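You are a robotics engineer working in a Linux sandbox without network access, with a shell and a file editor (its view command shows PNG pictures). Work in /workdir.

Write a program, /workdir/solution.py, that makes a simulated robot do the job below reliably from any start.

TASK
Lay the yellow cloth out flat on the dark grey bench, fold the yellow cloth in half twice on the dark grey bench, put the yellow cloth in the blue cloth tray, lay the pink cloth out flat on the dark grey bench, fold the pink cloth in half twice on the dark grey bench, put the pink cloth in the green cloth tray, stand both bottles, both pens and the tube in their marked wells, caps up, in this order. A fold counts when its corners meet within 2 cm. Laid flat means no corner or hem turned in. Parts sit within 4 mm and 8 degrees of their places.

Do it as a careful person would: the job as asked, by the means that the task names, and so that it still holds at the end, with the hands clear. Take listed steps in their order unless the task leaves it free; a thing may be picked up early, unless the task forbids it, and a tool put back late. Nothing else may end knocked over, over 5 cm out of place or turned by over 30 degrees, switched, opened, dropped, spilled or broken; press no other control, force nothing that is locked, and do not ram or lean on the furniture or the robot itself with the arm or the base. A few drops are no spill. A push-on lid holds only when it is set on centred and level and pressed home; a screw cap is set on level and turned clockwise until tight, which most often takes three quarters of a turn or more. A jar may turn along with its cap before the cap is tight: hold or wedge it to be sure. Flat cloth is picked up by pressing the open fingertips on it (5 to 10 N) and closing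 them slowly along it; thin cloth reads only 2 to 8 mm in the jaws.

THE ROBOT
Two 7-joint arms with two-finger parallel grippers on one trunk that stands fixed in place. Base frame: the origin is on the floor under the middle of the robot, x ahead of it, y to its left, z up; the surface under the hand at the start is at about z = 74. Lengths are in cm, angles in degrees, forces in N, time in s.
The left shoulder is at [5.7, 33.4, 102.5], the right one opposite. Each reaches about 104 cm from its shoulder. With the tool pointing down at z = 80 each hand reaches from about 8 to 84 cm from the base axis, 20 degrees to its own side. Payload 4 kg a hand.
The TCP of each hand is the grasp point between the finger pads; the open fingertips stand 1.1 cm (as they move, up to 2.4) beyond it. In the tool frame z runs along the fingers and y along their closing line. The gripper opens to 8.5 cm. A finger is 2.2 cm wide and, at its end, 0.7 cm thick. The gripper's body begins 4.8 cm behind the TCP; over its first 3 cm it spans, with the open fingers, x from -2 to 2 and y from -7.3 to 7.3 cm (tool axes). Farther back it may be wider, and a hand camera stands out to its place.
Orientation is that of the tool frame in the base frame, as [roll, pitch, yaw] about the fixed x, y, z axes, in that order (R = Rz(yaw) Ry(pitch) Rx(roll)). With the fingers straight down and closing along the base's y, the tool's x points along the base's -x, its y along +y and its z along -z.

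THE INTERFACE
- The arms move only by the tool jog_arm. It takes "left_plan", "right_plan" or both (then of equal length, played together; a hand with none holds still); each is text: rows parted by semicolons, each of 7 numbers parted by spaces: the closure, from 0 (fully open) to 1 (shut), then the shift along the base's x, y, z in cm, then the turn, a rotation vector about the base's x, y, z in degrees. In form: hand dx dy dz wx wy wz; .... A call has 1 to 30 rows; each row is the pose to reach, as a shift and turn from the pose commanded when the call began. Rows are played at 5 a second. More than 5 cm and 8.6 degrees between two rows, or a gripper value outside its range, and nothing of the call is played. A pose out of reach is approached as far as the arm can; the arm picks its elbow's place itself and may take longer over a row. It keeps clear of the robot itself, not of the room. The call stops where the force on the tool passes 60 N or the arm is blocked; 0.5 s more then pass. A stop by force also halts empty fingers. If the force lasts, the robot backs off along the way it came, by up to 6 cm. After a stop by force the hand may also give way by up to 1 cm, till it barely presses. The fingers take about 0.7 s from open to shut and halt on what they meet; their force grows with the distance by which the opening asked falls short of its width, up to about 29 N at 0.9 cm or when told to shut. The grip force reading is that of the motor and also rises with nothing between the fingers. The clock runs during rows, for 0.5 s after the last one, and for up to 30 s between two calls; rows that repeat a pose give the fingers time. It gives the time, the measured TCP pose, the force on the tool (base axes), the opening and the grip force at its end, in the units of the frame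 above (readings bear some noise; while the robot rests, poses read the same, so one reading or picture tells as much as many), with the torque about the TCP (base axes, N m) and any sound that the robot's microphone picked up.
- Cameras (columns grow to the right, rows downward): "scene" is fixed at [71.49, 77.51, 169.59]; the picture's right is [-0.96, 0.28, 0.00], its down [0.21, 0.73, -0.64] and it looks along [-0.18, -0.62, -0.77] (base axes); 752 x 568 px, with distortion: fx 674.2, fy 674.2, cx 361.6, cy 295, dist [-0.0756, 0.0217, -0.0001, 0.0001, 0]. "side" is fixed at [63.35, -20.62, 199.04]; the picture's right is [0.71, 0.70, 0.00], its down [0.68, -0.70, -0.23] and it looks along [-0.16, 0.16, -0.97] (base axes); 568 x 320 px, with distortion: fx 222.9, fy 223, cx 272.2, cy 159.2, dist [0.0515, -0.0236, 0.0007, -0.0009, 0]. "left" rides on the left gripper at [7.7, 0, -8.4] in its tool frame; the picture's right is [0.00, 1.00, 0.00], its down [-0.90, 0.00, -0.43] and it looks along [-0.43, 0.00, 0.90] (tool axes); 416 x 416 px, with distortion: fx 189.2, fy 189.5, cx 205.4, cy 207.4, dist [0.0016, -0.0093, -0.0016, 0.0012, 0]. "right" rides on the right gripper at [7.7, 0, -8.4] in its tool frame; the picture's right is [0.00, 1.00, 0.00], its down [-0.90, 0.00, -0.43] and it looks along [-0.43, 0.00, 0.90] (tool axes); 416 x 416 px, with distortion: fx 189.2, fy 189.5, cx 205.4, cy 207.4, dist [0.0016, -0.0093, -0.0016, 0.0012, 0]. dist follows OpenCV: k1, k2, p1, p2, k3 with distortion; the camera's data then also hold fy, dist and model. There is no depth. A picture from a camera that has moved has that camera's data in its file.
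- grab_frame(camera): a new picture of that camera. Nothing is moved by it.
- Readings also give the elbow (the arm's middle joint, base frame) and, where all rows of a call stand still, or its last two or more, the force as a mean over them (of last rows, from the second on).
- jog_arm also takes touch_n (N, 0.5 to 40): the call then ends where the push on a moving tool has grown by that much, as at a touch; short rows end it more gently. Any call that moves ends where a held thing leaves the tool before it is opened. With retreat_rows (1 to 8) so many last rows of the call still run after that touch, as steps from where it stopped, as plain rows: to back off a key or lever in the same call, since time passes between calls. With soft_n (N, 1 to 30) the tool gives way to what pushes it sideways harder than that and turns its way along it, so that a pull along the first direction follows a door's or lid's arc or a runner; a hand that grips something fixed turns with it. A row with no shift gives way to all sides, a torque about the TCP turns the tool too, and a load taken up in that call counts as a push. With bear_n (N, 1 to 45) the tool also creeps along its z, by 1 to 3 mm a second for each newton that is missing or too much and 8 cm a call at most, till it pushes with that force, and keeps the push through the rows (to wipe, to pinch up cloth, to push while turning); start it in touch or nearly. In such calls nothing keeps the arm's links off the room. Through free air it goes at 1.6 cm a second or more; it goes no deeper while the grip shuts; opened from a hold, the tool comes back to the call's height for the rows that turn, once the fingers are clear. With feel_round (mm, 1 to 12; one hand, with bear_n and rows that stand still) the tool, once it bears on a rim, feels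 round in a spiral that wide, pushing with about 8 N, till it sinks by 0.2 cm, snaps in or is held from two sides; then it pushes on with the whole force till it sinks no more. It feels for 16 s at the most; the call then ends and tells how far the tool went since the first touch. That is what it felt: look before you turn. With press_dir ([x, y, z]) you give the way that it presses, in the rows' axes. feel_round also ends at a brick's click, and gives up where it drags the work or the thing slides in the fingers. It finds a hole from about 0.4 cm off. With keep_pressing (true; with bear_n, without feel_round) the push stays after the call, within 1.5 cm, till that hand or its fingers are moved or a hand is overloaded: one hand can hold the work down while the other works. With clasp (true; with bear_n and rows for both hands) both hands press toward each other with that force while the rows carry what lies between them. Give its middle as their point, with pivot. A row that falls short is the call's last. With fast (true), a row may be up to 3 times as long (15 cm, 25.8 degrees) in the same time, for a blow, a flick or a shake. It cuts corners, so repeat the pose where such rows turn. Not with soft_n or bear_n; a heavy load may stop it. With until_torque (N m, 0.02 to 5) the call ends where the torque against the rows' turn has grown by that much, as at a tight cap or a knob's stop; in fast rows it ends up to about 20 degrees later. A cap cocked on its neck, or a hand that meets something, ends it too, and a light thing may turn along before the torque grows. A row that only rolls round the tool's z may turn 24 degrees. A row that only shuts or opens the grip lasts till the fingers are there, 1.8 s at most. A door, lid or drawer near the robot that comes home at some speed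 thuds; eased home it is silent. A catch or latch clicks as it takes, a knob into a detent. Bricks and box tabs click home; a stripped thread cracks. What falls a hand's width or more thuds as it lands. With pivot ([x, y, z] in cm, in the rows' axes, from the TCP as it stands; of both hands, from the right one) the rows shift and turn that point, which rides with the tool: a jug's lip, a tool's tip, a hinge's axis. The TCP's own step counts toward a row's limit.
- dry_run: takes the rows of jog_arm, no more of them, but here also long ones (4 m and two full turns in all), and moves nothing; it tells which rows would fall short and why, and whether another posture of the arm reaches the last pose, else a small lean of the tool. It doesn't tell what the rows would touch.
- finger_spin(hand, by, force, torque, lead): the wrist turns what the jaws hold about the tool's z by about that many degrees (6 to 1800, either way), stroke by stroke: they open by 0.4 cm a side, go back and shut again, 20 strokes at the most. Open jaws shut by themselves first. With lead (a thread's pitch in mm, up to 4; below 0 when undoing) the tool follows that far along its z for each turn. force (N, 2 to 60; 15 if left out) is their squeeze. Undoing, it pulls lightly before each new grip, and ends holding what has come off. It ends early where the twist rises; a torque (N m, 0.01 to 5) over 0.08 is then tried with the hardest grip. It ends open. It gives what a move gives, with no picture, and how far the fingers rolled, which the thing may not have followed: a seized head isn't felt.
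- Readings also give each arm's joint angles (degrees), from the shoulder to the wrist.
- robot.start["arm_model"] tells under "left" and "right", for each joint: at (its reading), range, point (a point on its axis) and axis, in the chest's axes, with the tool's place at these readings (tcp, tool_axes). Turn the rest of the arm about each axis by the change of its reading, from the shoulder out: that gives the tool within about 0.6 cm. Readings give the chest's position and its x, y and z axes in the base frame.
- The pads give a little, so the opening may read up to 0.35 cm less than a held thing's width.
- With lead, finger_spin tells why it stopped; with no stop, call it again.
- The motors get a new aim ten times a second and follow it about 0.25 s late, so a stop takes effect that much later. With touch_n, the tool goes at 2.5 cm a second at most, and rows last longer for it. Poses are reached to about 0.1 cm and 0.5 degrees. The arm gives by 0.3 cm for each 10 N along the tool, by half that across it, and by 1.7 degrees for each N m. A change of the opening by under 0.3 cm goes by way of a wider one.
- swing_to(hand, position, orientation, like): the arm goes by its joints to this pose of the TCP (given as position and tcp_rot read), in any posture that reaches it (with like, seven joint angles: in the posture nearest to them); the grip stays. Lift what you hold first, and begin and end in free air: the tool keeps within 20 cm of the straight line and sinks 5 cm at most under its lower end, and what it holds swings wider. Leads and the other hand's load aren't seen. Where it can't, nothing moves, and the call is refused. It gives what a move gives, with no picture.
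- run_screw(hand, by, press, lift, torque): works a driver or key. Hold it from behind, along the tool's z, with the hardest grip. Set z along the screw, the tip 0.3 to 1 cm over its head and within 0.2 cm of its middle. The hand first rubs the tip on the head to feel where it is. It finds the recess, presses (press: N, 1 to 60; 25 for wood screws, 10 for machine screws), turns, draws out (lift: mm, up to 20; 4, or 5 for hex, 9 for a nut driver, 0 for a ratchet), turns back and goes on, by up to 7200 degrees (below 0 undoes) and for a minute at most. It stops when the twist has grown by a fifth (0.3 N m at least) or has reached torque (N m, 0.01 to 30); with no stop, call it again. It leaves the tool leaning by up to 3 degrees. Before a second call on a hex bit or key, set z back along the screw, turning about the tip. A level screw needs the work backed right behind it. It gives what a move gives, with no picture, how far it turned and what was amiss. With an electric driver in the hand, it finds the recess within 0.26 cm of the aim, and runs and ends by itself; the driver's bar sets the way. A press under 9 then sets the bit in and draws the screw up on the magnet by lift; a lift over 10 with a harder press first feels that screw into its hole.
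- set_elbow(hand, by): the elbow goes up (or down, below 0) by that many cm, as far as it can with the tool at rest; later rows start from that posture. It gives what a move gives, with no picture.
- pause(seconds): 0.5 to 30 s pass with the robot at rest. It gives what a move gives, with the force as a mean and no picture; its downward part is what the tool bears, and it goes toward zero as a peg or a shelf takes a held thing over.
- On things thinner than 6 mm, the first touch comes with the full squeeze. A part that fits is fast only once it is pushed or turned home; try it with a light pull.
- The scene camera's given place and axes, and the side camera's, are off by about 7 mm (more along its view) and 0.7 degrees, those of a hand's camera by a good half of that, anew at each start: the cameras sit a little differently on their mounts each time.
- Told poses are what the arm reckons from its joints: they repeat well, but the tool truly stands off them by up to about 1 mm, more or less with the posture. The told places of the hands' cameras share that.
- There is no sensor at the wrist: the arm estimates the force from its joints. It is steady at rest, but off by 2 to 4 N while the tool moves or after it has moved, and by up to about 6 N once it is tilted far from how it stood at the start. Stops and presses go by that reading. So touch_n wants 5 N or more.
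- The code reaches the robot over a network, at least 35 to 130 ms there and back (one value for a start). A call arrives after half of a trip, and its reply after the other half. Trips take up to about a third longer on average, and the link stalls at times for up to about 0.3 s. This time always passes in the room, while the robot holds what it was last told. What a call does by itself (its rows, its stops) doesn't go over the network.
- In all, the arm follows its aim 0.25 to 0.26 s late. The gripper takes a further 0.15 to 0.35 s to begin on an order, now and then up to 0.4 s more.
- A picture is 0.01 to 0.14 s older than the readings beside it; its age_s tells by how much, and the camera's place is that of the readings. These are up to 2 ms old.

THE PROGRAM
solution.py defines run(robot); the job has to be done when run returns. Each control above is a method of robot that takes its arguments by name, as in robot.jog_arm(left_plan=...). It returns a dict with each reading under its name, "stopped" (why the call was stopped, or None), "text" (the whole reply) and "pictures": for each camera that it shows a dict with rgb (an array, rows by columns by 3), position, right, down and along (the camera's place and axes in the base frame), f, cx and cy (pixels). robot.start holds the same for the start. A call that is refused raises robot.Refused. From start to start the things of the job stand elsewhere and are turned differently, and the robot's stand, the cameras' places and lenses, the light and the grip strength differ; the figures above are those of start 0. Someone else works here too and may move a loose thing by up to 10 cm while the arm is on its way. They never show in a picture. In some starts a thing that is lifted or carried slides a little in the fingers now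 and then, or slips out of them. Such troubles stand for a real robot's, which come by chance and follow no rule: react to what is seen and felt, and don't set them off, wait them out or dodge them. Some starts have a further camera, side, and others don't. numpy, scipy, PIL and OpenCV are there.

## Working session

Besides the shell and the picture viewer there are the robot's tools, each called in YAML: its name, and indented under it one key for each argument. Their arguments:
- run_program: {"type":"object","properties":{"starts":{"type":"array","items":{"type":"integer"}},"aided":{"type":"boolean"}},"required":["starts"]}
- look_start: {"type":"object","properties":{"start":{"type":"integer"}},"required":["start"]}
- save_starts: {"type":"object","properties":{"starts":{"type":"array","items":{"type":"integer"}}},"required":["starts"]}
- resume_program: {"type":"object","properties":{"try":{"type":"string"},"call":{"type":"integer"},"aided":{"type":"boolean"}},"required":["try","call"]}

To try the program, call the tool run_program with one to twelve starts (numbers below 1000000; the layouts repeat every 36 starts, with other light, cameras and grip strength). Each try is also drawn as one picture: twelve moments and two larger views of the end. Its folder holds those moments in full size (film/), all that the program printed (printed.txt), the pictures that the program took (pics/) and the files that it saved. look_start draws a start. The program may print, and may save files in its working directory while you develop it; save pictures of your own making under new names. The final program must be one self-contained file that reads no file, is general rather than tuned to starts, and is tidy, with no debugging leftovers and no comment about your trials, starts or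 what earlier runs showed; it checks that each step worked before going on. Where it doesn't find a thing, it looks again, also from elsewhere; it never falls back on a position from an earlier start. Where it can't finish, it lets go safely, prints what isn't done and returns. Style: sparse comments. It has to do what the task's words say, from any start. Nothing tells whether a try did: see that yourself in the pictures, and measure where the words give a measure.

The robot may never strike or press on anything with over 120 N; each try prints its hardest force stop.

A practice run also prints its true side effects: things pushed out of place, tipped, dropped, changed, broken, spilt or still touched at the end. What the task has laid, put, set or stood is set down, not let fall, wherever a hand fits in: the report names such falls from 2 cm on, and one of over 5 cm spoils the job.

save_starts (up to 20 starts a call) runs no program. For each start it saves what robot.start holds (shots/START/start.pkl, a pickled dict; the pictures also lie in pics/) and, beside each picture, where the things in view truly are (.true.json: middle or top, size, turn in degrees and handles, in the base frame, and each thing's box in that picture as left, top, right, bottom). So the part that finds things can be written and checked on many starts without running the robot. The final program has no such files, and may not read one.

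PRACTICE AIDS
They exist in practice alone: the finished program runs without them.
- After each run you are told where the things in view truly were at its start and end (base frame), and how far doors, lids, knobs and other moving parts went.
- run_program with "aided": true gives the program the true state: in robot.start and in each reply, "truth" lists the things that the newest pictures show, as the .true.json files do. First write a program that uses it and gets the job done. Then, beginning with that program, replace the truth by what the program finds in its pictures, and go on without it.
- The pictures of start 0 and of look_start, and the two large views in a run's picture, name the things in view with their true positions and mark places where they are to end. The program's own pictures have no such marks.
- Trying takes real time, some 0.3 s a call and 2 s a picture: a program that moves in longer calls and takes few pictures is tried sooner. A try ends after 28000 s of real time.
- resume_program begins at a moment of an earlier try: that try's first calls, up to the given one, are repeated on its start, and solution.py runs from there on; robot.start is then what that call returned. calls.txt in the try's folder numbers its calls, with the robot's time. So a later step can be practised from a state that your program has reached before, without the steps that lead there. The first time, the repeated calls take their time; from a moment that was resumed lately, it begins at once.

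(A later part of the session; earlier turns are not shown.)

run_program:
  starts: [37,40,41,47,50,52,59,65,66,39,44,56]
  aided: true

```text
start 37: the program ran to its end; ended at 1111 s after 488 calls; force stops 0; side effects: pink cloth is still touched; picture: runs/039_start37/film.png
truly, at the start (base frame, cm): yellow cloth middle [59.3, 11.5, 75.8], its own corners [[49.8, 13.5, 74.1], [53.0, 6.2, 74.1], [65.7, 11.9, 74.1], [58.2, 19.6, 74.1]], 31% lying open; dark grey bench top [58.8, 2.0, 74.0], turned -90.0 degrees; blue cloth tray top [59.3, -29.5, 74.4], turned -90.0 degrees; pink cloth middle [59.9, -9.4, 75.6], its own corners [[51.3, -13.9, 74.1], [58.2, -11.3, 74.1], [70.6, -13.4, 74.1], [59.1, -13.7, 74.9]], 30% lying open; green cloth tray top [36.8, -29.5, 74.4], turned -90.0 degrees; kit block middle [58.5, 33.6, 75.5], turned -76.0 degrees; alcohol bottle middle [47.9, 48.0, 78.7], turned 178.0 degrees; cleaner bottle middle [31.6, 20.6, 78.7], turned 7.0 degrees; swab tube middle [40.6, 38.6, 78.1], turned -144.0 degrees; flux pen middle [46.7, 26.4, 74.8], turned -9.0 degrees; oil pen middle [31.5, 34.1, 74.8], turned 36.0 degrees; green cloth tray middle [36.8, -29.5, 75.2], turned -90.0 degrees; blue cloth tray middle [59.3, -29.5, 75.2], turned -90.0 degrees
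truly, at the end (base frame, cm): yellow cloth middle [60.1, -26.6, 75.4], its own corners [[57.9, -18.1, 78.7], [59.2, -19.6, 77.5], [52.8, -24.0, 74.5], [54.6, -20.1, 76.4]], 28% lying open; dark grey bench top [58.8, 2.0, 74.0], turned -90.0 degrees; blue cloth tray top [59.3, -29.5, 74.4], turned -90.0 degrees; pink cloth middle [46.5, -1.4, 74.1], its own corners [[31.8, 11.4, 74.1], [59.2, 12.7, 74.1], [61.1, -14.2, 74.1], [34.0, -16.1, 74.3]], 99% lying open; green cloth tray top [36.8, -29.5, 74.4], turned -90.0 degrees; kit block middle [58.5, 33.6, 75.5], turned -76.0 degrees; alcohol bottle middle [47.9, 48.0, 78.7], turned 178.0 degrees; cleaner bottle middle [31.6, 20.6, 78.7], turned 7.0 degrees; swab tube middle [40.6, 38.6, 78.1], turned -144.0 degrees; flux pen middle [46.7, 26.4, 74.8], turned -9.0 degrees; oil pen middle [31.5, 34.1, 74.8], turned 36.0 degrees; blue cloth tray middle [59.3, -29.5, 75.2], turned -90.0 degrees; green cloth tray middle [36.8, -29.5, 75.2], turned -90.0 degrees; tissue box middle [88.3, -22.0, 76.7], turned -91.0 degrees; finger cot box middle [88.8, -37.0, 77.5], turned -90.0 degrees
Stopped: time. Not done: the pink cloth, the alcohol bottle, the cleaner bottle, the flux pen, the oil pen, the swab tube.
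The hands could not be cleared: time.

start 40: the program ran to its end; ended at 1010 s after 412 calls; force stops 0; side effects: none; picture: runs/039_start40/film.png
truly, at the start (base frame, cm): yellow cloth middle [62.1, 10.7, 75.9], its own corners [[54.1, 14.6, 74.1], [54.3, 6.1, 74.1], [70.7, 10.0, 74.1], [62.2, 18.2, 74.3]], 29% lying open; dark grey bench top [63.8, 2.0, 74.0], turned -90.0 degrees; blue cloth tray top [64.3, -29.5, 74.4], turned -90.0 degrees; pink cloth middle [69.4, -9.5, 75.8], its own corners [[59.9, -13.2, 74.1], [67.1, -10.2, 74.1], [81.9, -12.4, 74.1], [66.7, -13.5, 77.4]], 28% lying open; green cloth tray top [41.8, -29.5, 74.4], turned -90.0 degrees; kit block middle [65.4, 35.5, 75.5], turned -100.0 degrees; alcohol bottle middle [52.5, 34.1, 78.7], turned -89.0 degrees; cleaner bottle middle [28.8, 45.3, 78.7], turned -130.0 degrees; swab tube middle [34.9, 43.2, 78.1], turned 22.0 degrees; flux pen middle [45.4, 37.5, 74.8], turned 23.0 degrees; oil pen middle [36.6, 33.6, 74.8], turned -3.0 degrees; green cloth tray middle [41.8, -29.5, 75.2], turned -90.0 degrees; blue cloth tray middle [64.3, -29.5, 75.2], turned -90.0 degrees; black plug middle [55.4, 61.3, 74.6], turned -90.0 degrees; black test lead middle [42.1, 64.5, 74.3]
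truly, at the end (base frame, cm): yellow cloth middle [45.5, -7.1, 75.5], its own corners [[41.7, 1.4, 74.1], [53.0, 0.8, 74.6], [46.5, -3.4, 74.1], [43.2, -7.3, 74.2]], 31% lying open; dark grey bench top [63.8, 2.0, 74.0], turned -90.0 degrees; blue cloth tray top [64.3, -29.5, 74.4], turned -90.0 degrees; pink cloth middle [81.5, -7.9, 76.5], its own corners [[80.3, -0.3, 75.0], [79.3, -11.4, 74.1], [82.9, -7.9, 74.1], [76.9, -11.7, 76.0]], 18% lying open; green cloth tray top [41.8, -29.5, 74.4], turned -90.0 degrees; kit block middle [65.4, 35.5, 75.5], turned -100.0 degrees; alcohol bottle middle [52.5, 34.1, 78.7], turned -89.0 degrees; cleaner bottle middle [28.8, 45.3, 78.7], turned -130.0 degrees; swab tube middle [34.9, 43.2, 78.1], turned 22.0 degrees; flux pen middle [45.4, 37.5, 74.8], turned 23.0 degrees; oil pen middle [36.6, 33.6, 74.8], turned -3.0 degrees; green cloth tray middle [41.8, -29.5, 75.2], turned -90.0 degrees; blue cloth tray middle [64.3, -29.5, 75.2], turned -90.0 degrees; black test lead middle [42.1, 64.5, 74.3]; black plug middle [55.4, 61.3, 74.6], turned -90.0 degrees
Stopped: the yellow cloth would not lie flat. Not done: the yellow cloth, the pink cloth, the alcohol bottle, the cleaner bottle, the flux pen, the oil pen, the swab tube.

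start 41: the program ran to its end; ended at 1035 s after 415 calls; force stops 0; side effects: pink cloth is still touched; picture: runs/039_start41/film.png
truly, at the start (base frame, cm): yellow cloth middle [56.5, 6.1, 75.9], its own corners [[48.1, 11.0, 74.1], [52.8, 3.3, 74.1], [64.8, 7.2, 74.1], [57.0, 13.1, 74.4]], 30% lying open; dark grey bench top [58.8, -3.0, 74.0], turned -90.0 degrees; blue cloth tray top [59.3, -34.5, 74.4], turned -90.0 degrees; pink cloth middle [59.5, -12.9, 75.6], its own corners [[49.5, -17.2, 74.1], [56.6, -14.5, 74.1], [69.3, -20.6, 74.1], [59.6, -17.4, 75.1]], 31% lying open; green cloth tray top [36.8, -34.5, 74.4], turned -90.0 degrees; kit block middle [61.2, 26.8, 75.5], turned -175.0 degrees; alcohol bottle middle [49.9, 44.7, 78.7], turned -121.0 degrees; cleaner bottle middle [41.3, 38.4, 78.7], turned 79.0 degrees; swab tube middle [43.0, 31.4, 78.1], turned 76.0 degrees; flux pen middle [37.6, 26.9, 74.8], turned 3.0 degrees; oil pen middle [33.1, 31.9, 74.8], turned -7.0 degrees; blue cloth tray middle [59.3, -34.5, 75.2], turned -90.0 degrees; green cloth tray middle [36.8, -34.5, 75.2], turned -90.0 degrees
truly, at the end (base frame, cm): yellow cloth middle [59.8, -34.6, 75.4], its own corners [[53.7, -29.9, 74.5], [57.2, -27.2, 74.7], [52.8, -30.3, 75.3], [55.3, -26.3, 75.2]], 26% lying open; dark grey bench top [58.8, -3.0, 74.0], turned -90.0 degrees; blue cloth tray top [59.3, -34.5, 74.4], turned -90.0 degrees; pink cloth middle [41.2, -6.5, 74.6], its own corners [[28.7, -15.5, 74.1], [51.6, -16.2, 74.4], [47.5, 2.3, 74.1], [28.4, -0.8, 74.1]], 61% lying open; green cloth tray top [36.8, -34.5, 74.4], turned -90.0 degrees; kit block middle [61.2, 26.8, 75.5], turned -175.0 degrees; alcohol bottle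 middle [49.9, 44.7, 78.7], turned -121.0 degrees; cleaner bottle middle [41.3, 38.4, 78.7], turned 79.0 degrees; swab tube middle [43.0, 31.4, 78.1], turned 76.0 degrees; flux pen middle [37.6, 26.9, 74.8], turned 3.0 degrees; oil pen middle [33.1, 31.9, 74.8], turned -7.0 degrees; green cloth tray middle [36.8, -34.5, 75.2], turned -90.0 degrees; blue cloth tray middle [59.3, -34.5, 75.2], turned -90.0 degrees; tissue box middle [88.3, -27.0, 76.7], turned -91.0 degrees
Stopped: time. Not done: the pink cloth, the alcohol bottle, the cleaner bottle, the flux pen, the oil pen, the swab tube.
The hands could not be cleared: time.

start 47: the program ran to its end; ended at 197 s after 113 calls; force stops 0; side effects: none; picture: runs/039_start47/film.png
truly, at the start (base frame, cm): yellow cloth middle [49.9, -2.5, 75.6], its own corners [[41.0, -1.1, 74.1], [40.2, -8.1, 74.1], [59.0, -1.0, 74.1], [50.1, 5.5, 74.3]], 33% lying open; dark grey bench top [53.8, -13.0, 74.0], turned -90.0 degrees; blue cloth tray top [54.3, -44.5, 74.4], turned -90.0 degrees; pink cloth middle [59.2, -23.6, 75.6], its own corners [[50.3, -27.5, 74.1], [57.6, -25.3, 74.1], [68.2, -31.3, 74.1], [58.5, -27.3, 74.6]], 30% lying open; green cloth tray top [31.8, -44.5, 74.4], turned -90.0 degrees; kit block middle [64.9, 12.8, 75.5], turned 171.0 degrees; alcohol bottle middle [45.9, 26.8, 78.7], turned -109.0 degrees; cleaner bottle middle [27.2, 7.2, 78.7], turned 147.0 degrees; swab tube middle [51.0, 14.4, 78.1], turned -132.0 degrees; flux pen middle [39.1, 9.7, 74.8], turned 26.0 degrees; oil pen middle [26.5, 19.0, 74.8], turned 2.0 degrees; blue cloth tray middle [54.3, -44.5, 75.2], turned -90.0 degrees; green cloth tray middle [31.8, -44.5, 75.2], turned -90.0 degrees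; tissue box middle [83.3, -37.0, 76.7], turned -91.0 degrees
truly, at the end (base frame, cm): yellow cloth middle [49.9, -2.5, 75.6], its own corners [[41.0, -1.1, 74.1], [40.2, -8.1, 74.1], [59.0, -1.0, 74.1], [50.1, 5.5, 74.3]], 33% lying open; dark grey bench top [53.8, -13.0, 74.0], turned -90.0 degrees; blue cloth tray top [54.3, -44.5, 74.4], turned -90.0 degrees; pink cloth middle [59.2, -23.6, 75.6], its own corners [[50.3, -27.5, 74.1], [57.6, -25.3, 74.1], [68.2, -31.3, 74.1], [58.5, -27.3, 74.6]], 30% lying open; kit block middle [64.9, 12.8, 75.5], turned 171.0 degrees; alcohol bottle middle [45.9, 26.8, 78.7], turned -109.0 degrees; cleaner bottle middle [27.2, 7.2, 78.7], turned 147.0 degrees; swab tube middle [51.0, 14.4, 78.1], turned -132.0 degrees; flux pen middle [39.1, 9.7, 74.8], turned 26.0 degrees; oil pen middle [26.5, 19.0, 74.8], turned 2.0 degrees; blue cloth tray middle [54.3, -44.5, 75.2], turned -90.0 degrees; tissue box middle [83.3, -37.0, 76.7], turned -91.0 degrees; black plug middle [45.4, 46.3, 74.6], turned -90.0 degrees; black test lead middle [32.1, 49.5, 74.3]; green cloth tray middle [31.8, -44.5, 75.2], turned -90.0 degrees; black plug middle [45.4, 52.7, 74.6], turned -90.0 degrees
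Stopped: the pink cloth could not be moved aside. Not done: freeing the bench, the yellow cloth, the pink cloth, the alcohol bottle, the cleaner bottle, the flux pen, the oil pen, the swab tube.

start 50: the program ran to its end; ended at 676 s after 284 calls; force stops 0; side effects: none; picture: runs/039_start50/film.png
truly, at the start (base frame, cm): yellow cloth middle [65.8, 1.6, 76.2], its own corners [[58.0, 3.4, 74.1], [57.9, -3.9, 75.9], [74.0, 4.2, 74.1], [64.3, 8.7, 75.5]], 27% lying open; dark grey bench top [63.8, -13.0, 74.0], turned -90.0 degrees; blue cloth tray top [64.3, -44.5, 74.4], turned -90.0 degrees; pink cloth middle [59.2, -22.8, 75.7], its own corners [[50.9, -27.9, 74.1], [57.3, -25.2, 74.1], [68.0, -30.5, 74.2], [59.1, -28.5, 76.1]], 31% lying open; green cloth tray top [41.8, -44.5, 74.4], turned -90.0 degrees; kit block middle [67.9, 18.1, 75.5], turned -92.0 degrees; alcohol bottle middle [54.3, 12.8, 78.7], turned -88.0 degrees; cleaner bottle middle [48.2, 12.6, 78.7], turned 167.0 degrees; swab tube middle [53.1, 25.2, 78.1], turned 168.0 degrees; flux pen middle [41.8, 18.6, 74.8], turned 10.0 degrees; oil pen middle [34.8, 24.6, 74.8], turned 23.0 degrees; green cloth tray middle [41.8, -44.5, 75.2], turned -90.0 degrees; black plug middle [55.4, 46.3, 74.6], turned -90.0 degrees; blue cloth tray middle [64.3, -44.5, 75.2], turned -90.0 degrees; black test lead middle [42.1, 49.5, 74.3]; black plug middle [55.4, 52.7, 74.6], turned -90.0 degrees
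truly, at the end (base frame, cm): yellow cloth middle [46.4, -5.5, 74.9], its own corners [[56.7, 1.2, 75.0], [41.5, -0.6, 75.1], [28.6, -9.0, 74.2], [47.2, -3.9, 75.1]], 43% lying open; dark grey bench top [63.8, -13.0, 74.0], turned -90.0 degrees; blue cloth tray top [64.3, -44.5, 74.4], turned -90.0 degrees; pink cloth middle [80.3, -18.4, 75.9], its own corners [[68.0, -15.0, 74.9], [74.9, -9.8, 74.1], [84.4, -16.4, 74.1], [77.9, -31.0, 75.3]], 38% lying open; green cloth tray top [41.8, -44.5, 74.4], turned -90.0 degrees; kit block middle [67.9, 18.1, 75.5], turned -92.0 degrees; alcohol bottle middle [54.3, 12.8, 78.7], turned -88.0 degrees; cleaner bottle middle [48.2, 12.6, 78.7], turned 167.0 degrees; swab tube middle [53.1, 25.2, 78.1], turned 168.0 degrees; flux pen middle [41.8, 18.6, 74.8], turned 10.0 degrees; oil pen middle [34.8, 24.6, 74.8], turned 23.0 degrees; green cloth tray middle [41.8, -44.5, 75.2], turned -90.0 degrees; black test lead middle [42.1, 49.5, 74.3]; black plug middle [55.4, 46.3, 74.6], turned -90.0 degrees; black plug middle [55.4, 52.7, 74.6], turned -90.0 degrees; red test lead middle [42.1, 62.3, 74.3]
Stopped: the yellow cloth would not lie flat. Not done: the yellow cloth, the pink cloth, the alcohol bottle, the cleaner bottle, the flux pen, the oil pen, the swab tube.

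start 52: the program ran to its end; ended at 705 s after 288 calls; force stops 0; side effects: none; picture: runs/039_start52/film.png
truly, at the start (base frame, cm): yellow cloth middle [59.6, 4.9, 75.9], its own corners [[51.7, 7.8, 74.1], [50.9, 0.5, 75.1], [69.0, 3.5, 74.1], [60.3, 12.9, 74.4]], 32% lying open; dark grey bench top [58.8, -3.0, 74.0], turned -90.0 degrees; blue cloth tray top [59.3, -34.5, 74.4], turned -90.0 degrees; pink cloth middle [59.8, -13.3, 75.8], its own corners [[50.8, -16.3, 74.1], [58.0, -14.4, 74.1], [68.8, -20.2, 74.1], [55.9, -16.5, 77.0]], 27% lying open; green cloth tray top [36.8, -34.5, 74.4], turned -90.0 degrees; kit block middle [63.0, 26.3, 75.5], turned -52.0 degrees; alcohol bottle middle [43.0, 30.9, 78.7], turned 66.0 degrees; cleaner bottle middle [35.5, 40.6, 78.7], turned -43.0 degrees; swab tube middle [44.2, 17.9, 78.1], turned -108.0 degrees; flux pen middle [36.2, 29.6, 74.8], turned -3.0 degrees; oil pen middle [27.1, 31.5, 74.8], turned -6.0 degrees; blue cloth tray middle [59.3, -34.5, 75.2], turned -90.0 degrees; green cloth tray middle [36.8, -34.5, 75.2], turned -90.0 degrees; black plug middle [50.3, 56.3, 74.6], turned -90.0 degrees; tissue box middle [88.3, -27.0, 76.7], turned -91.0 degrees
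truly, at the end (base frame, cm): yellow cloth middle [43.8, -7.1, 74.7], its own corners [[49.5, 4.5, 74.3], [32.4, 3.8, 75.3], [35.7, -20.1, 74.2], [52.7, -15.3, 74.1]], 70% lying open; dark grey bench top [58.8, -3.0, 74.0], turned -90.0 degrees; blue cloth tray top [59.3, -34.5, 74.4], turned -90.0 degrees; pink cloth middle [80.2, -12.0, 76.2], its own corners [[73.6, -17.6, 74.1], [75.6, -16.3, 74.1], [84.4, -8.6, 74.1], [79.7, -18.6, 76.8]], 19% lying open; green cloth tray top [36.8, -34.5, 74.4], turned -90.0 degrees; kit block middle [63.0, 26.3, 75.5], turned -52.0 degrees; alcohol bottle middle [43.0, 30.9, 78.7], turned 66.0 degrees; cleaner bottle middle [35.5, 40.6, 78.7], turned -43.0 degrees; swab tube middle [44.2, 17.9, 78.1], turned -108.0 degrees; flux pen middle [36.2, 29.6, 74.8], turned -3.0 degrees; oil pen middle [27.1, 31.5, 74.8], turned -6.0 degrees; green cloth tray middle [36.8, -34.5, 75.2], turned -90.0 degrees; blue cloth tray middle [59.3, -34.5, 75.2], turned -90.0 degrees; black plug middle [50.3, 56.3, 74.6], turned -90.0 degrees; black test lead middle [37.1, 59.5, 74.3]; black plug middle [50.3, 62.7, 74.6], turned -90.0 degrees
Stopped: the yellow cloth would not lie flat. Not done: the yellow cloth, the pink cloth, the alcohol bottle, the cleaner bottle, the flux pen, the oil pen, the swab tube.

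start 59: the program ran to its end; ended at 26 s after 23 calls; force stops 0; side effects: none; picture: runs/039_start59/film.png
truly, at the start (base frame, cm): yellow cloth middle [68.6, -0.1, 75.9], its own corners [[60.3, 2.9, 74.1], [59.8, -4.6, 74.4], [75.9, -0.2, 74.1], [68.4, 7.8, 74.3]], 29% lying open; dark grey bench top [68.8, -8.0, 74.0], turned -90.0 degrees; blue cloth tray top [69.3, -39.5, 74.4], turned -90.0 degrees; pink cloth middle [73.2, -18.4, 75.6], its own corners [[64.7, -23.0, 74.1], [71.8, -20.4, 74.1], [81.7, -26.6, 74.1], [73.3, -20.7, 75.6]], 32% lying open; green cloth tray top [46.8, -39.5, 74.4], turned -90.0 degrees; kit block middle [71.1, 17.2, 75.5], turned -176.0 degrees; alcohol bottle middle [55.7, 13.9, 78.7], turned 171.0 degrees; cleaner bottle middle [49.8, 14.0, 78.7], turned 54.0 degrees; swab tube middle [74.9, 36.0, 78.1], turned 152.0 degrees; flux pen middle [51.5, 25.8, 74.8], turned -15.0 degrees; oil pen middle [39.0, 28.0, 74.8], turned 18.0 degrees; green cloth tray middle [46.8, -39.5, 75.2], turned -90.0 degrees; blue cloth tray middle [69.3, -39.5, 75.2], turned -90.0 degrees; black test lead middle [47.1, 54.5, 74.3]; red test lead middle [47.1, 67.3, 74.3]; black plug middle [60.4, 57.7, 74.6], turned -90.0 degrees
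truly, at the end (base frame, cm): yellow cloth middle [68.6, -0.1, 75.9], its own corners [[60.3, 2.9, 74.1], [59.8, -4.6, 74.4], [75.9, -0.2, 74.1], [68.4, 7.8, 74.3]], 29% lying open; dark grey bench top [68.8, -8.0, 74.0], turned -90.0 degrees; blue cloth tray top [69.3, -39.5, 74.4], turned -90.0 degrees; pink cloth middle [73.2, -18.4, 75.6], its own corners [[64.7, -23.0, 74.1], [71.8, -20.4, 74.1], [81.7, -26.6, 74.1], [73.3, -20.7, 75.6]], 32% lying open; green cloth tray top [46.8, -39.5, 74.4], turned -90.0 degrees; kit block middle [71.1, 17.2, 75.5], turned -176.0 degrees; alcohol bottle middle [55.7, 13.9, 78.7], turned 171.0 degrees; cleaner bottle middle [49.8, 14.0, 78.7], turned 54.0 degrees; swab tube middle [74.9, 36.0, 78.1], turned 152.0 degrees; flux pen middle [51.5, 25.8, 74.8], turned -15.0 degrees; oil pen middle [39.0, 28.0, 74.8], turned 18.0 degrees; green cloth tray middle [46.8, -39.5, 75.2], turned -90.0 degrees
Stopped: the blue tray was not found. Not done: freeing the bench, the yellow cloth, the pink cloth, the alcohol bottle, the cleaner bottle, the flux pen, the oil pen, the swab tube.

start 65: the program ran to its end; ended at 693 s after 271 calls; force stops 0; side effects: none; picture: runs/039_start65/film.png
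truly, at the start (base frame, cm): yellow cloth middle [73.0, 18.5, 75.8], its own corners [[64.5, 23.2, 74.1], [67.2, 13.7, 74.2], [79.7, 17.1, 74.1], [75.3, 26.6, 74.3]], 32% lying open; dark grey bench top [68.8, 7.0, 74.0], turned -90.0 degrees; blue cloth tray top [69.3, -24.5, 74.4], turned -90.0 degrees; pink cloth middle [69.1, -3.2, 75.8], its own corners [[59.3, -6.3, 74.1], [66.7, -3.4, 74.1], [81.8, -9.8, 74.1], [67.9, -5.3, 76.1]], 31% lying open; green cloth tray top [46.8, -24.5, 74.4], turned -90.0 degrees; kit block middle [72.7, 40.1, 75.5], turned -119.0 degrees; alcohol bottle middle [40.2, 50.1, 78.7], turned -50.0 degrees; cleaner bottle middle [58.5, 38.4, 78.7], turned -172.0 degrees; swab tube middle [58.2, 30.7, 78.1], turned 19.0 degrees; flux pen middle [48.3, 43.4, 74.8], turned 13.0 degrees; oil pen middle [40.4, 29.1, 74.8], turned -32.0 degrees; green cloth tray middle [46.8, -24.5, 75.2], turned -90.0 degrees
truly, at the end (base frame, cm): yellow cloth middle [45.8, 2.8, 74.5], its own corners [[32.4, 16.0, 74.7], [38.8, -6.5, 75.5], [56.4, -10.3, 75.4], [52.8, 15.3, 74.1]], 72% lying open; dark grey bench top [68.8, 7.0, 74.0], turned -90.0 degrees; blue cloth tray top [69.3, -24.5, 74.4], turned -90.0 degrees; pink cloth middle [87.4, -2.5, 76.2], its own corners [[82.5, 5.2, 74.1], [89.4, -2.4, 74.1], [86.8, -6.2, 74.1], [84.9, -4.5, 78.9]], 20% lying open; green cloth tray top [46.8, -24.5, 74.4], turned -90.0 degrees; kit block middle [72.7, 40.1, 75.5], turned -119.0 degrees; alcohol bottle middle [40.2, 50.1, 78.7], turned -50.0 degrees; cleaner bottle middle [58.5, 38.4, 78.7], turned -172.0 degrees; swab tube middle [58.2, 30.7, 78.1], turned 19.0 degrees; flux pen middle [48.3, 43.4, 74.8], turned 13.0 degrees; oil pen middle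 [40.4, 29.1, 74.8], turned -32.0 degrees; green cloth tray middle [46.8, -24.5, 75.2], turned -90.0 degrees; blue cloth tray middle [69.3, -24.5, 75.2], turned -90.0 degrees
Stopped: the yellow cloth would not lie flat. Not done: the yellow cloth, the pink cloth, the alcohol bottle, the cleaner bottle, the flux pen, the oil pen, the swab tube.

start 66: the program ran to its end; ended at 775 s after 311 calls; force stops 0; side effects: none; picture: runs/039_start66/film.png
truly, at the start (base frame, cm): yellow cloth middle [49.6, 6.7, 75.8], its own corners [[40.7, 9.8, 74.1], [44.0, 1.8, 74.6], [58.8, 5.6, 74.1], [53.0, 15.0, 74.7]], 32% lying open; dark grey bench top [53.8, -3.0, 74.0], turned -90.0 degrees; blue cloth tray top [54.3, -34.5, 74.4], turned -90.0 degrees; pink cloth middle [62.5, -10.6, 75.6], its own corners [[54.1, -15.2, 74.1], [60.9, -12.6, 74.1], [69.5, -19.3, 74.1], [60.9, -14.0, 74.6]], 31% lying open; green cloth tray top [31.8, -34.5, 74.4], turned -90.0 degrees; kit block middle [61.5, 25.7, 75.5], turned 133.0 degrees; alcohol bottle middle [44.2, 42.6, 78.7], turned 176.0 degrees; cleaner bottle middle [32.6, 15.5, 78.7], turned 98.0 degrees; swab tube middle [41.0, 26.2, 78.1], turned -32.0 degrees; flux pen middle [34.0, 25.6, 74.8], turned 2.0 degrees; oil pen middle [27.6, 33.7, 74.8], turned 18.0 degrees; blue cloth tray middle [54.3, -34.5, 75.2], turned -90.0 degrees; green cloth tray middle [31.8, -34.5, 75.2], turned -90.0 degrees; tissue box middle [83.3, -27.0, 76.7], turned -91.0 degrees; black plug middle [45.4, 56.3, 74.6], turned -90.0 degrees
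truly, at the end (base frame, cm): yellow cloth middle [45.4, -11.3, 76.1], its own corners [[48.7, -9.4, 74.5], [48.1, -13.8, 74.1], [40.8, -2.1, 74.1], [48.4, -3.1, 74.2]], 23% lying open; dark grey bench top [53.8, -3.0, 74.0], turned -90.0 degrees; blue cloth tray top [54.3, -34.5, 74.4], turned -90.0 degrees; pink cloth middle [80.5, -4.8, 76.3], its own corners [[74.8, -5.0, 74.1], [82.9, 9.1, 74.1], [74.8, -5.8, 74.1], [78.5, -17.4, 74.1]], 31% lying open; green cloth tray top [31.8, -34.5, 74.4], turned -90.0 degrees; kit block middle [61.5, 25.7, 75.5], turned 133.0 degrees; alcohol bottle middle [44.2, 42.6, 78.7], turned 176.0 degrees; cleaner bottle middle [32.6, 15.5, 78.7], turned 98.0 degrees; swab tube middle [41.0, 26.2, 78.1], turned -32.0 degrees; flux pen middle [34.0, 25.6, 74.8], turned 2.0 degrees; oil pen middle [27.6, 33.7, 74.8], turned 18.0 degrees; green cloth tray middle [31.8, -34.5, 75.2], turned -90.0 degrees; blue cloth tray middle [54.3, -34.5, 75.2], turned -90.0 degrees; black plug middle [45.4, 56.3, 74.6], turned -90.0 degrees; black test lead middle [32.1, 59.5, 74.3]; black plug middle [45.4, 62.7, 74.6], turned -90.0 degrees
Stopped: the yellow cloth would not lie flat. Not done: the yellow cloth, the pink cloth, the alcohol bottle, the cleaner bottle, the flux pen, the oil pen, the swab tube.

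start 39: the program ran to its end; ended at 980 s after 430 calls; force stops 0; side effects: pink cloth is still touched; picture: runs/039_start39/film.png
truly, at the start (base frame, cm): yellow cloth middle [72.4, 5.1, 75.9], its own corners [[64.2, 9.8, 74.1], [66.2, 0.5, 74.4], [80.1, 4.9, 74.2], [72.9, 12.6, 74.6]], 30% lying open; dark grey bench top [68.8, -3.0, 74.0], turned -90.0 degrees; blue cloth tray top [69.3, -34.5, 74.4], turned -90.0 degrees; pink cloth middle [74.0, -11.5, 75.8], its own corners [[65.5, -16.7, 74.1], [72.8, -13.8, 74.1], [86.0, -13.6, 74.1], [73.5, -16.3, 76.3]], 30% lying open; green cloth tray top [46.8, -34.5, 74.4], turned -90.0 degrees; kit block middle [75.6, 25.5, 75.5], turned -33.0 degrees; alcohol bottle middle [45.9, 13.7, 78.7], turned 42.0 degrees; cleaner bottle middle [53.4, 30.3, 78.7], turned 96.0 degrees; swab tube middle [38.3, 20.8, 78.1], turned 47.0 degrees; flux pen middle [59.4, 35.8, 74.8], turned 12.0 degrees; oil pen middle [53.2, 19.7, 74.8], turned 8.0 degrees; green cloth tray middle [46.8, -34.5, 75.2], turned -90.0 degrees; black plug middle [60.4, 56.3, 74.6], turned -90.0 degrees; blue cloth tray middle [69.3, -34.5, 75.2], turned -90.0 degrees
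truly, at the end (base frame, cm): yellow cloth middle [68.7, -34.2, 75.4], its own corners [[64.3, -26.9, 75.1], [60.2, -32.0, 75.7], [63.0, -26.2, 75.1], [61.4, -30.8, 75.0]], 26% lying open; dark grey bench top [68.8, -3.0, 74.0], turned -90.0 degrees; blue cloth tray top [69.3, -34.5, 74.4], turned -90.0 degrees; pink cloth middle [38.2, -5.7, 77.4], its own corners [[32.7, -6.2, 76.8], [30.9, -1.7, 76.3], [32.2, -1.1, 77.0], [32.1, -8.4, 74.1]], 18% lying open; green cloth tray top [46.8, -34.5, 74.4], turned -90.0 degrees; kit block middle [75.6, 25.5, 75.5], turned -33.0 degrees; alcohol bottle middle [45.0, 15.4, 78.7], turned 42.0 degrees; cleaner bottle middle [53.4, 30.3, 78.7], turned 96.0 degrees; swab tube middle [38.3, 20.8, 78.1], turned 47.0 degrees; flux pen middle [59.4, 35.8, 74.8], turned 12.0 degrees; oil pen middle [53.2, 19.7, 74.8], turned 8.0 degrees; green cloth tray middle [46.8, -34.5, 75.2], turned -90.0 degrees; blue cloth tray middle [69.3, -34.5, 75.2], turned -90.0 degrees
Stopped: time. Not done: the pink cloth, the alcohol bottle, the cleaner bottle, the flux pen, the oil pen, the swab tube.
The hands could not be cleared: time.

start 44: the program ran to its end; ended at 700 s after 303 calls; force stops 0; side effects: blue tray was pushed out of place; picture: runs/039_start44/film.png
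truly, at the start (base frame, cm): yellow cloth middle [72.7, 1.2, 76.0], its own corners [[64.4, 4.4, 74.1], [70.1, -2.5, 74.1], [79.4, 3.2, 74.1], [72.3, 8.1, 75.3]], 30% lying open; dark grey bench top [63.8, -8.0, 74.0], turned -90.0 degrees; blue cloth tray top [64.3, -39.5, 74.4], turned -90.0 degrees; pink cloth middle [64.7, -21.2, 75.3], its own corners [[54.9, -24.2, 74.1], [67.2, -29.3, 74.6], [78.5, -24.3, 74.1], [66.4, -25.8, 74.1]], 34% lying open; green cloth tray top [41.8, -39.5, 74.4], turned -90.0 degrees; kit block middle [69.3, 22.4, 75.5], turned 69.0 degrees; alcohol bottle middle [31.5, 23.5, 78.7], turned -11.0 degrees; cleaner bottle middle [44.8, 1.8, 78.7], turned -17.0 degrees; swab tube middle [38.6, 36.0, 78.1], turned 178.0 degrees; flux pen middle [46.2, 28.0, 74.8], turned 31.0 degrees; oil pen middle [47.0, 13.2, 74.8], turned -16.0 degrees; green cloth tray middle [41.8, -39.5, 75.2], turned -90.0 degrees; blue cloth tray middle [64.3, -39.5, 75.2], turned -90.0 degrees
truly, at the end (base frame, cm): yellow cloth middle [52.9, -13.4, 75.2], its own corners [[58.9, -1.8, 74.1], [37.9, -5.7, 75.2], [49.5, -29.2, 74.6], [59.0, -17.9, 74.1]], 66% lying open; dark grey bench top [63.8, -8.0, 74.0], turned -90.0 degrees; blue cloth tray top [69.5, -27.7, 74.4], turned -94.0 degrees; pink cloth middle [83.5, -17.4, 76.3], its own corners [[78.4, -11.2, 74.1], [82.8, -19.2, 74.1], [80.3, -21.3, 74.1], [82.4, -24.4, 74.1]], 20% lying open; green cloth tray top [41.8, -39.5, 74.4], turned -90.0 degrees; kit block middle [69.3, 22.4, 75.5], turned 69.0 degrees; alcohol bottle middle [31.5, 23.5, 78.7], turned -11.0 degrees; cleaner bottle middle [37.8, 11.3, 78.7], turned -17.0 degrees; swab tube middle [38.6, 36.0, 78.1], turned 178.0 degrees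; flux pen middle [46.2, 28.0, 74.8], turned 31.0 degrees; oil pen middle [46.4, 13.4, 74.8], turned -16.0 degrees; green cloth tray middle [41.8, -39.5, 75.2], turned -90.0 degrees; black test lead middle [42.1, 54.5, 74.3]; black plug middle [55.3, 51.3, 74.6], turned -90.0 degrees; red test lead middle [42.1, 67.3, 74.3]; blue cloth tray middle [69.5, -27.7, 75.2], turned -94.0 degrees
Stopped: the yellow cloth would not lie flat. Not done: the yellow cloth, the pink cloth, the alcohol bottle, the cleaner bottle, the flux pen, the oil pen, the swab tube.

start 56: the program ran to its end; ended at 1019 s after 416 calls; force stops 0; side effects: pink cloth is still touched; picture: runs/039_start56/film.png
truly, at the start (base frame, cm): yellow cloth middle [68.1, 13.8, 76.0], its own corners [[60.8, 18.7, 74.1], [57.6, 11.4, 74.6], [77.1, 12.2, 74.1], [68.7, 21.2, 74.5]], 30% lying open; dark grey bench top [68.8, 2.0, 74.0], turned -90.0 degrees; blue cloth tray top [69.3, -29.5, 74.4], turned -90.0 degrees; pink cloth middle [69.1, -7.5, 75.9], its own corners [[62.2, -13.7, 74.1], [69.5, -9.8, 74.1], [79.9, -10.4, 74.1], [69.9, -11.2, 77.1]], 29% lying open; green cloth tray top [46.8, -29.5, 74.4], turned -90.0 degrees; kit block middle [64.4, 33.0, 75.5], turned 170.0 degrees; alcohol bottle middle [55.6, 17.3, 78.7], turned 45.0 degrees; cleaner bottle middle [50.6, 30.4, 78.7], turned -5.0 degrees; swab tube middle [50.3, 40.1, 78.1], turned 34.0 degrees; flux pen middle [45.3, 29.4, 74.8], turned 2.0 degrees; oil pen middle [38.0, 26.3, 74.8], turned 21.0 degrees; green cloth tray middle [46.8, -29.5, 75.2], turned -90.0 degrees
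truly, at the end (base frame, cm): yellow cloth middle [69.1, -28.7, 75.2], its own corners [[63.7, -21.6, 74.6], [63.1, -24.6, 76.2], [60.8, -23.4, 74.5], [63.9, -21.8, 74.5]], 26% lying open; dark grey bench top [68.8, 2.0, 74.0], turned -90.0 degrees; blue cloth tray top [69.3, -29.5, 74.4], turned -90.0 degrees; pink cloth middle [56.5, -0.4, 74.5], its own corners [[63.1, 13.8, 74.0], [65.0, -13.4, 74.1], [46.1, -14.0, 74.1], [46.4, 12.0, 74.5]], 70% lying open; green cloth tray top [46.8, -29.5, 74.4], turned -90.0 degrees; kit block middle [64.4, 33.0, 75.5], turned 170.0 degrees; alcohol bottle middle [53.6, 20.6, 78.7], turned 45.0 degrees; cleaner bottle middle [50.6, 30.4, 78.7], turned -5.0 degrees; swab tube middle [50.3, 40.1, 78.1], turned 34.0 degrees; flux pen middle [45.3, 29.4, 74.8], turned 2.0 degrees; oil pen middle [38.0, 26.3, 74.8], turned 21.0 degrees; blue cloth tray middle [69.3, -29.5, 75.2], turned -90.0 degrees; green cloth tray middle [46.8, -29.5, 75.2], turned -90.0 degrees; tissue box middle [98.3, -22.0, 76.7], turned -91.0 degrees; finger cot box middle [98.8, -37.0, 77.5], turned -90.0 degrees
Stopped: time. Not done: the pink cloth, the alcohol bottle, the cleaner bottle, the flux pen, the oil pen, the swab tube.
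The hands could not be cleared: time.
```

```bash
cd /workdir && ls && ls runs | tail -15
```

```text
dev
pics
runs
shots
solution.py
src
src_038
start0
v
038_start4
038_start5
038_start8
039_start37
039_start39
039_start40
039_start41
039_start44
039_start47
039_start50
039_start52
039_start56
039_start59
039_start65
039_start66
```

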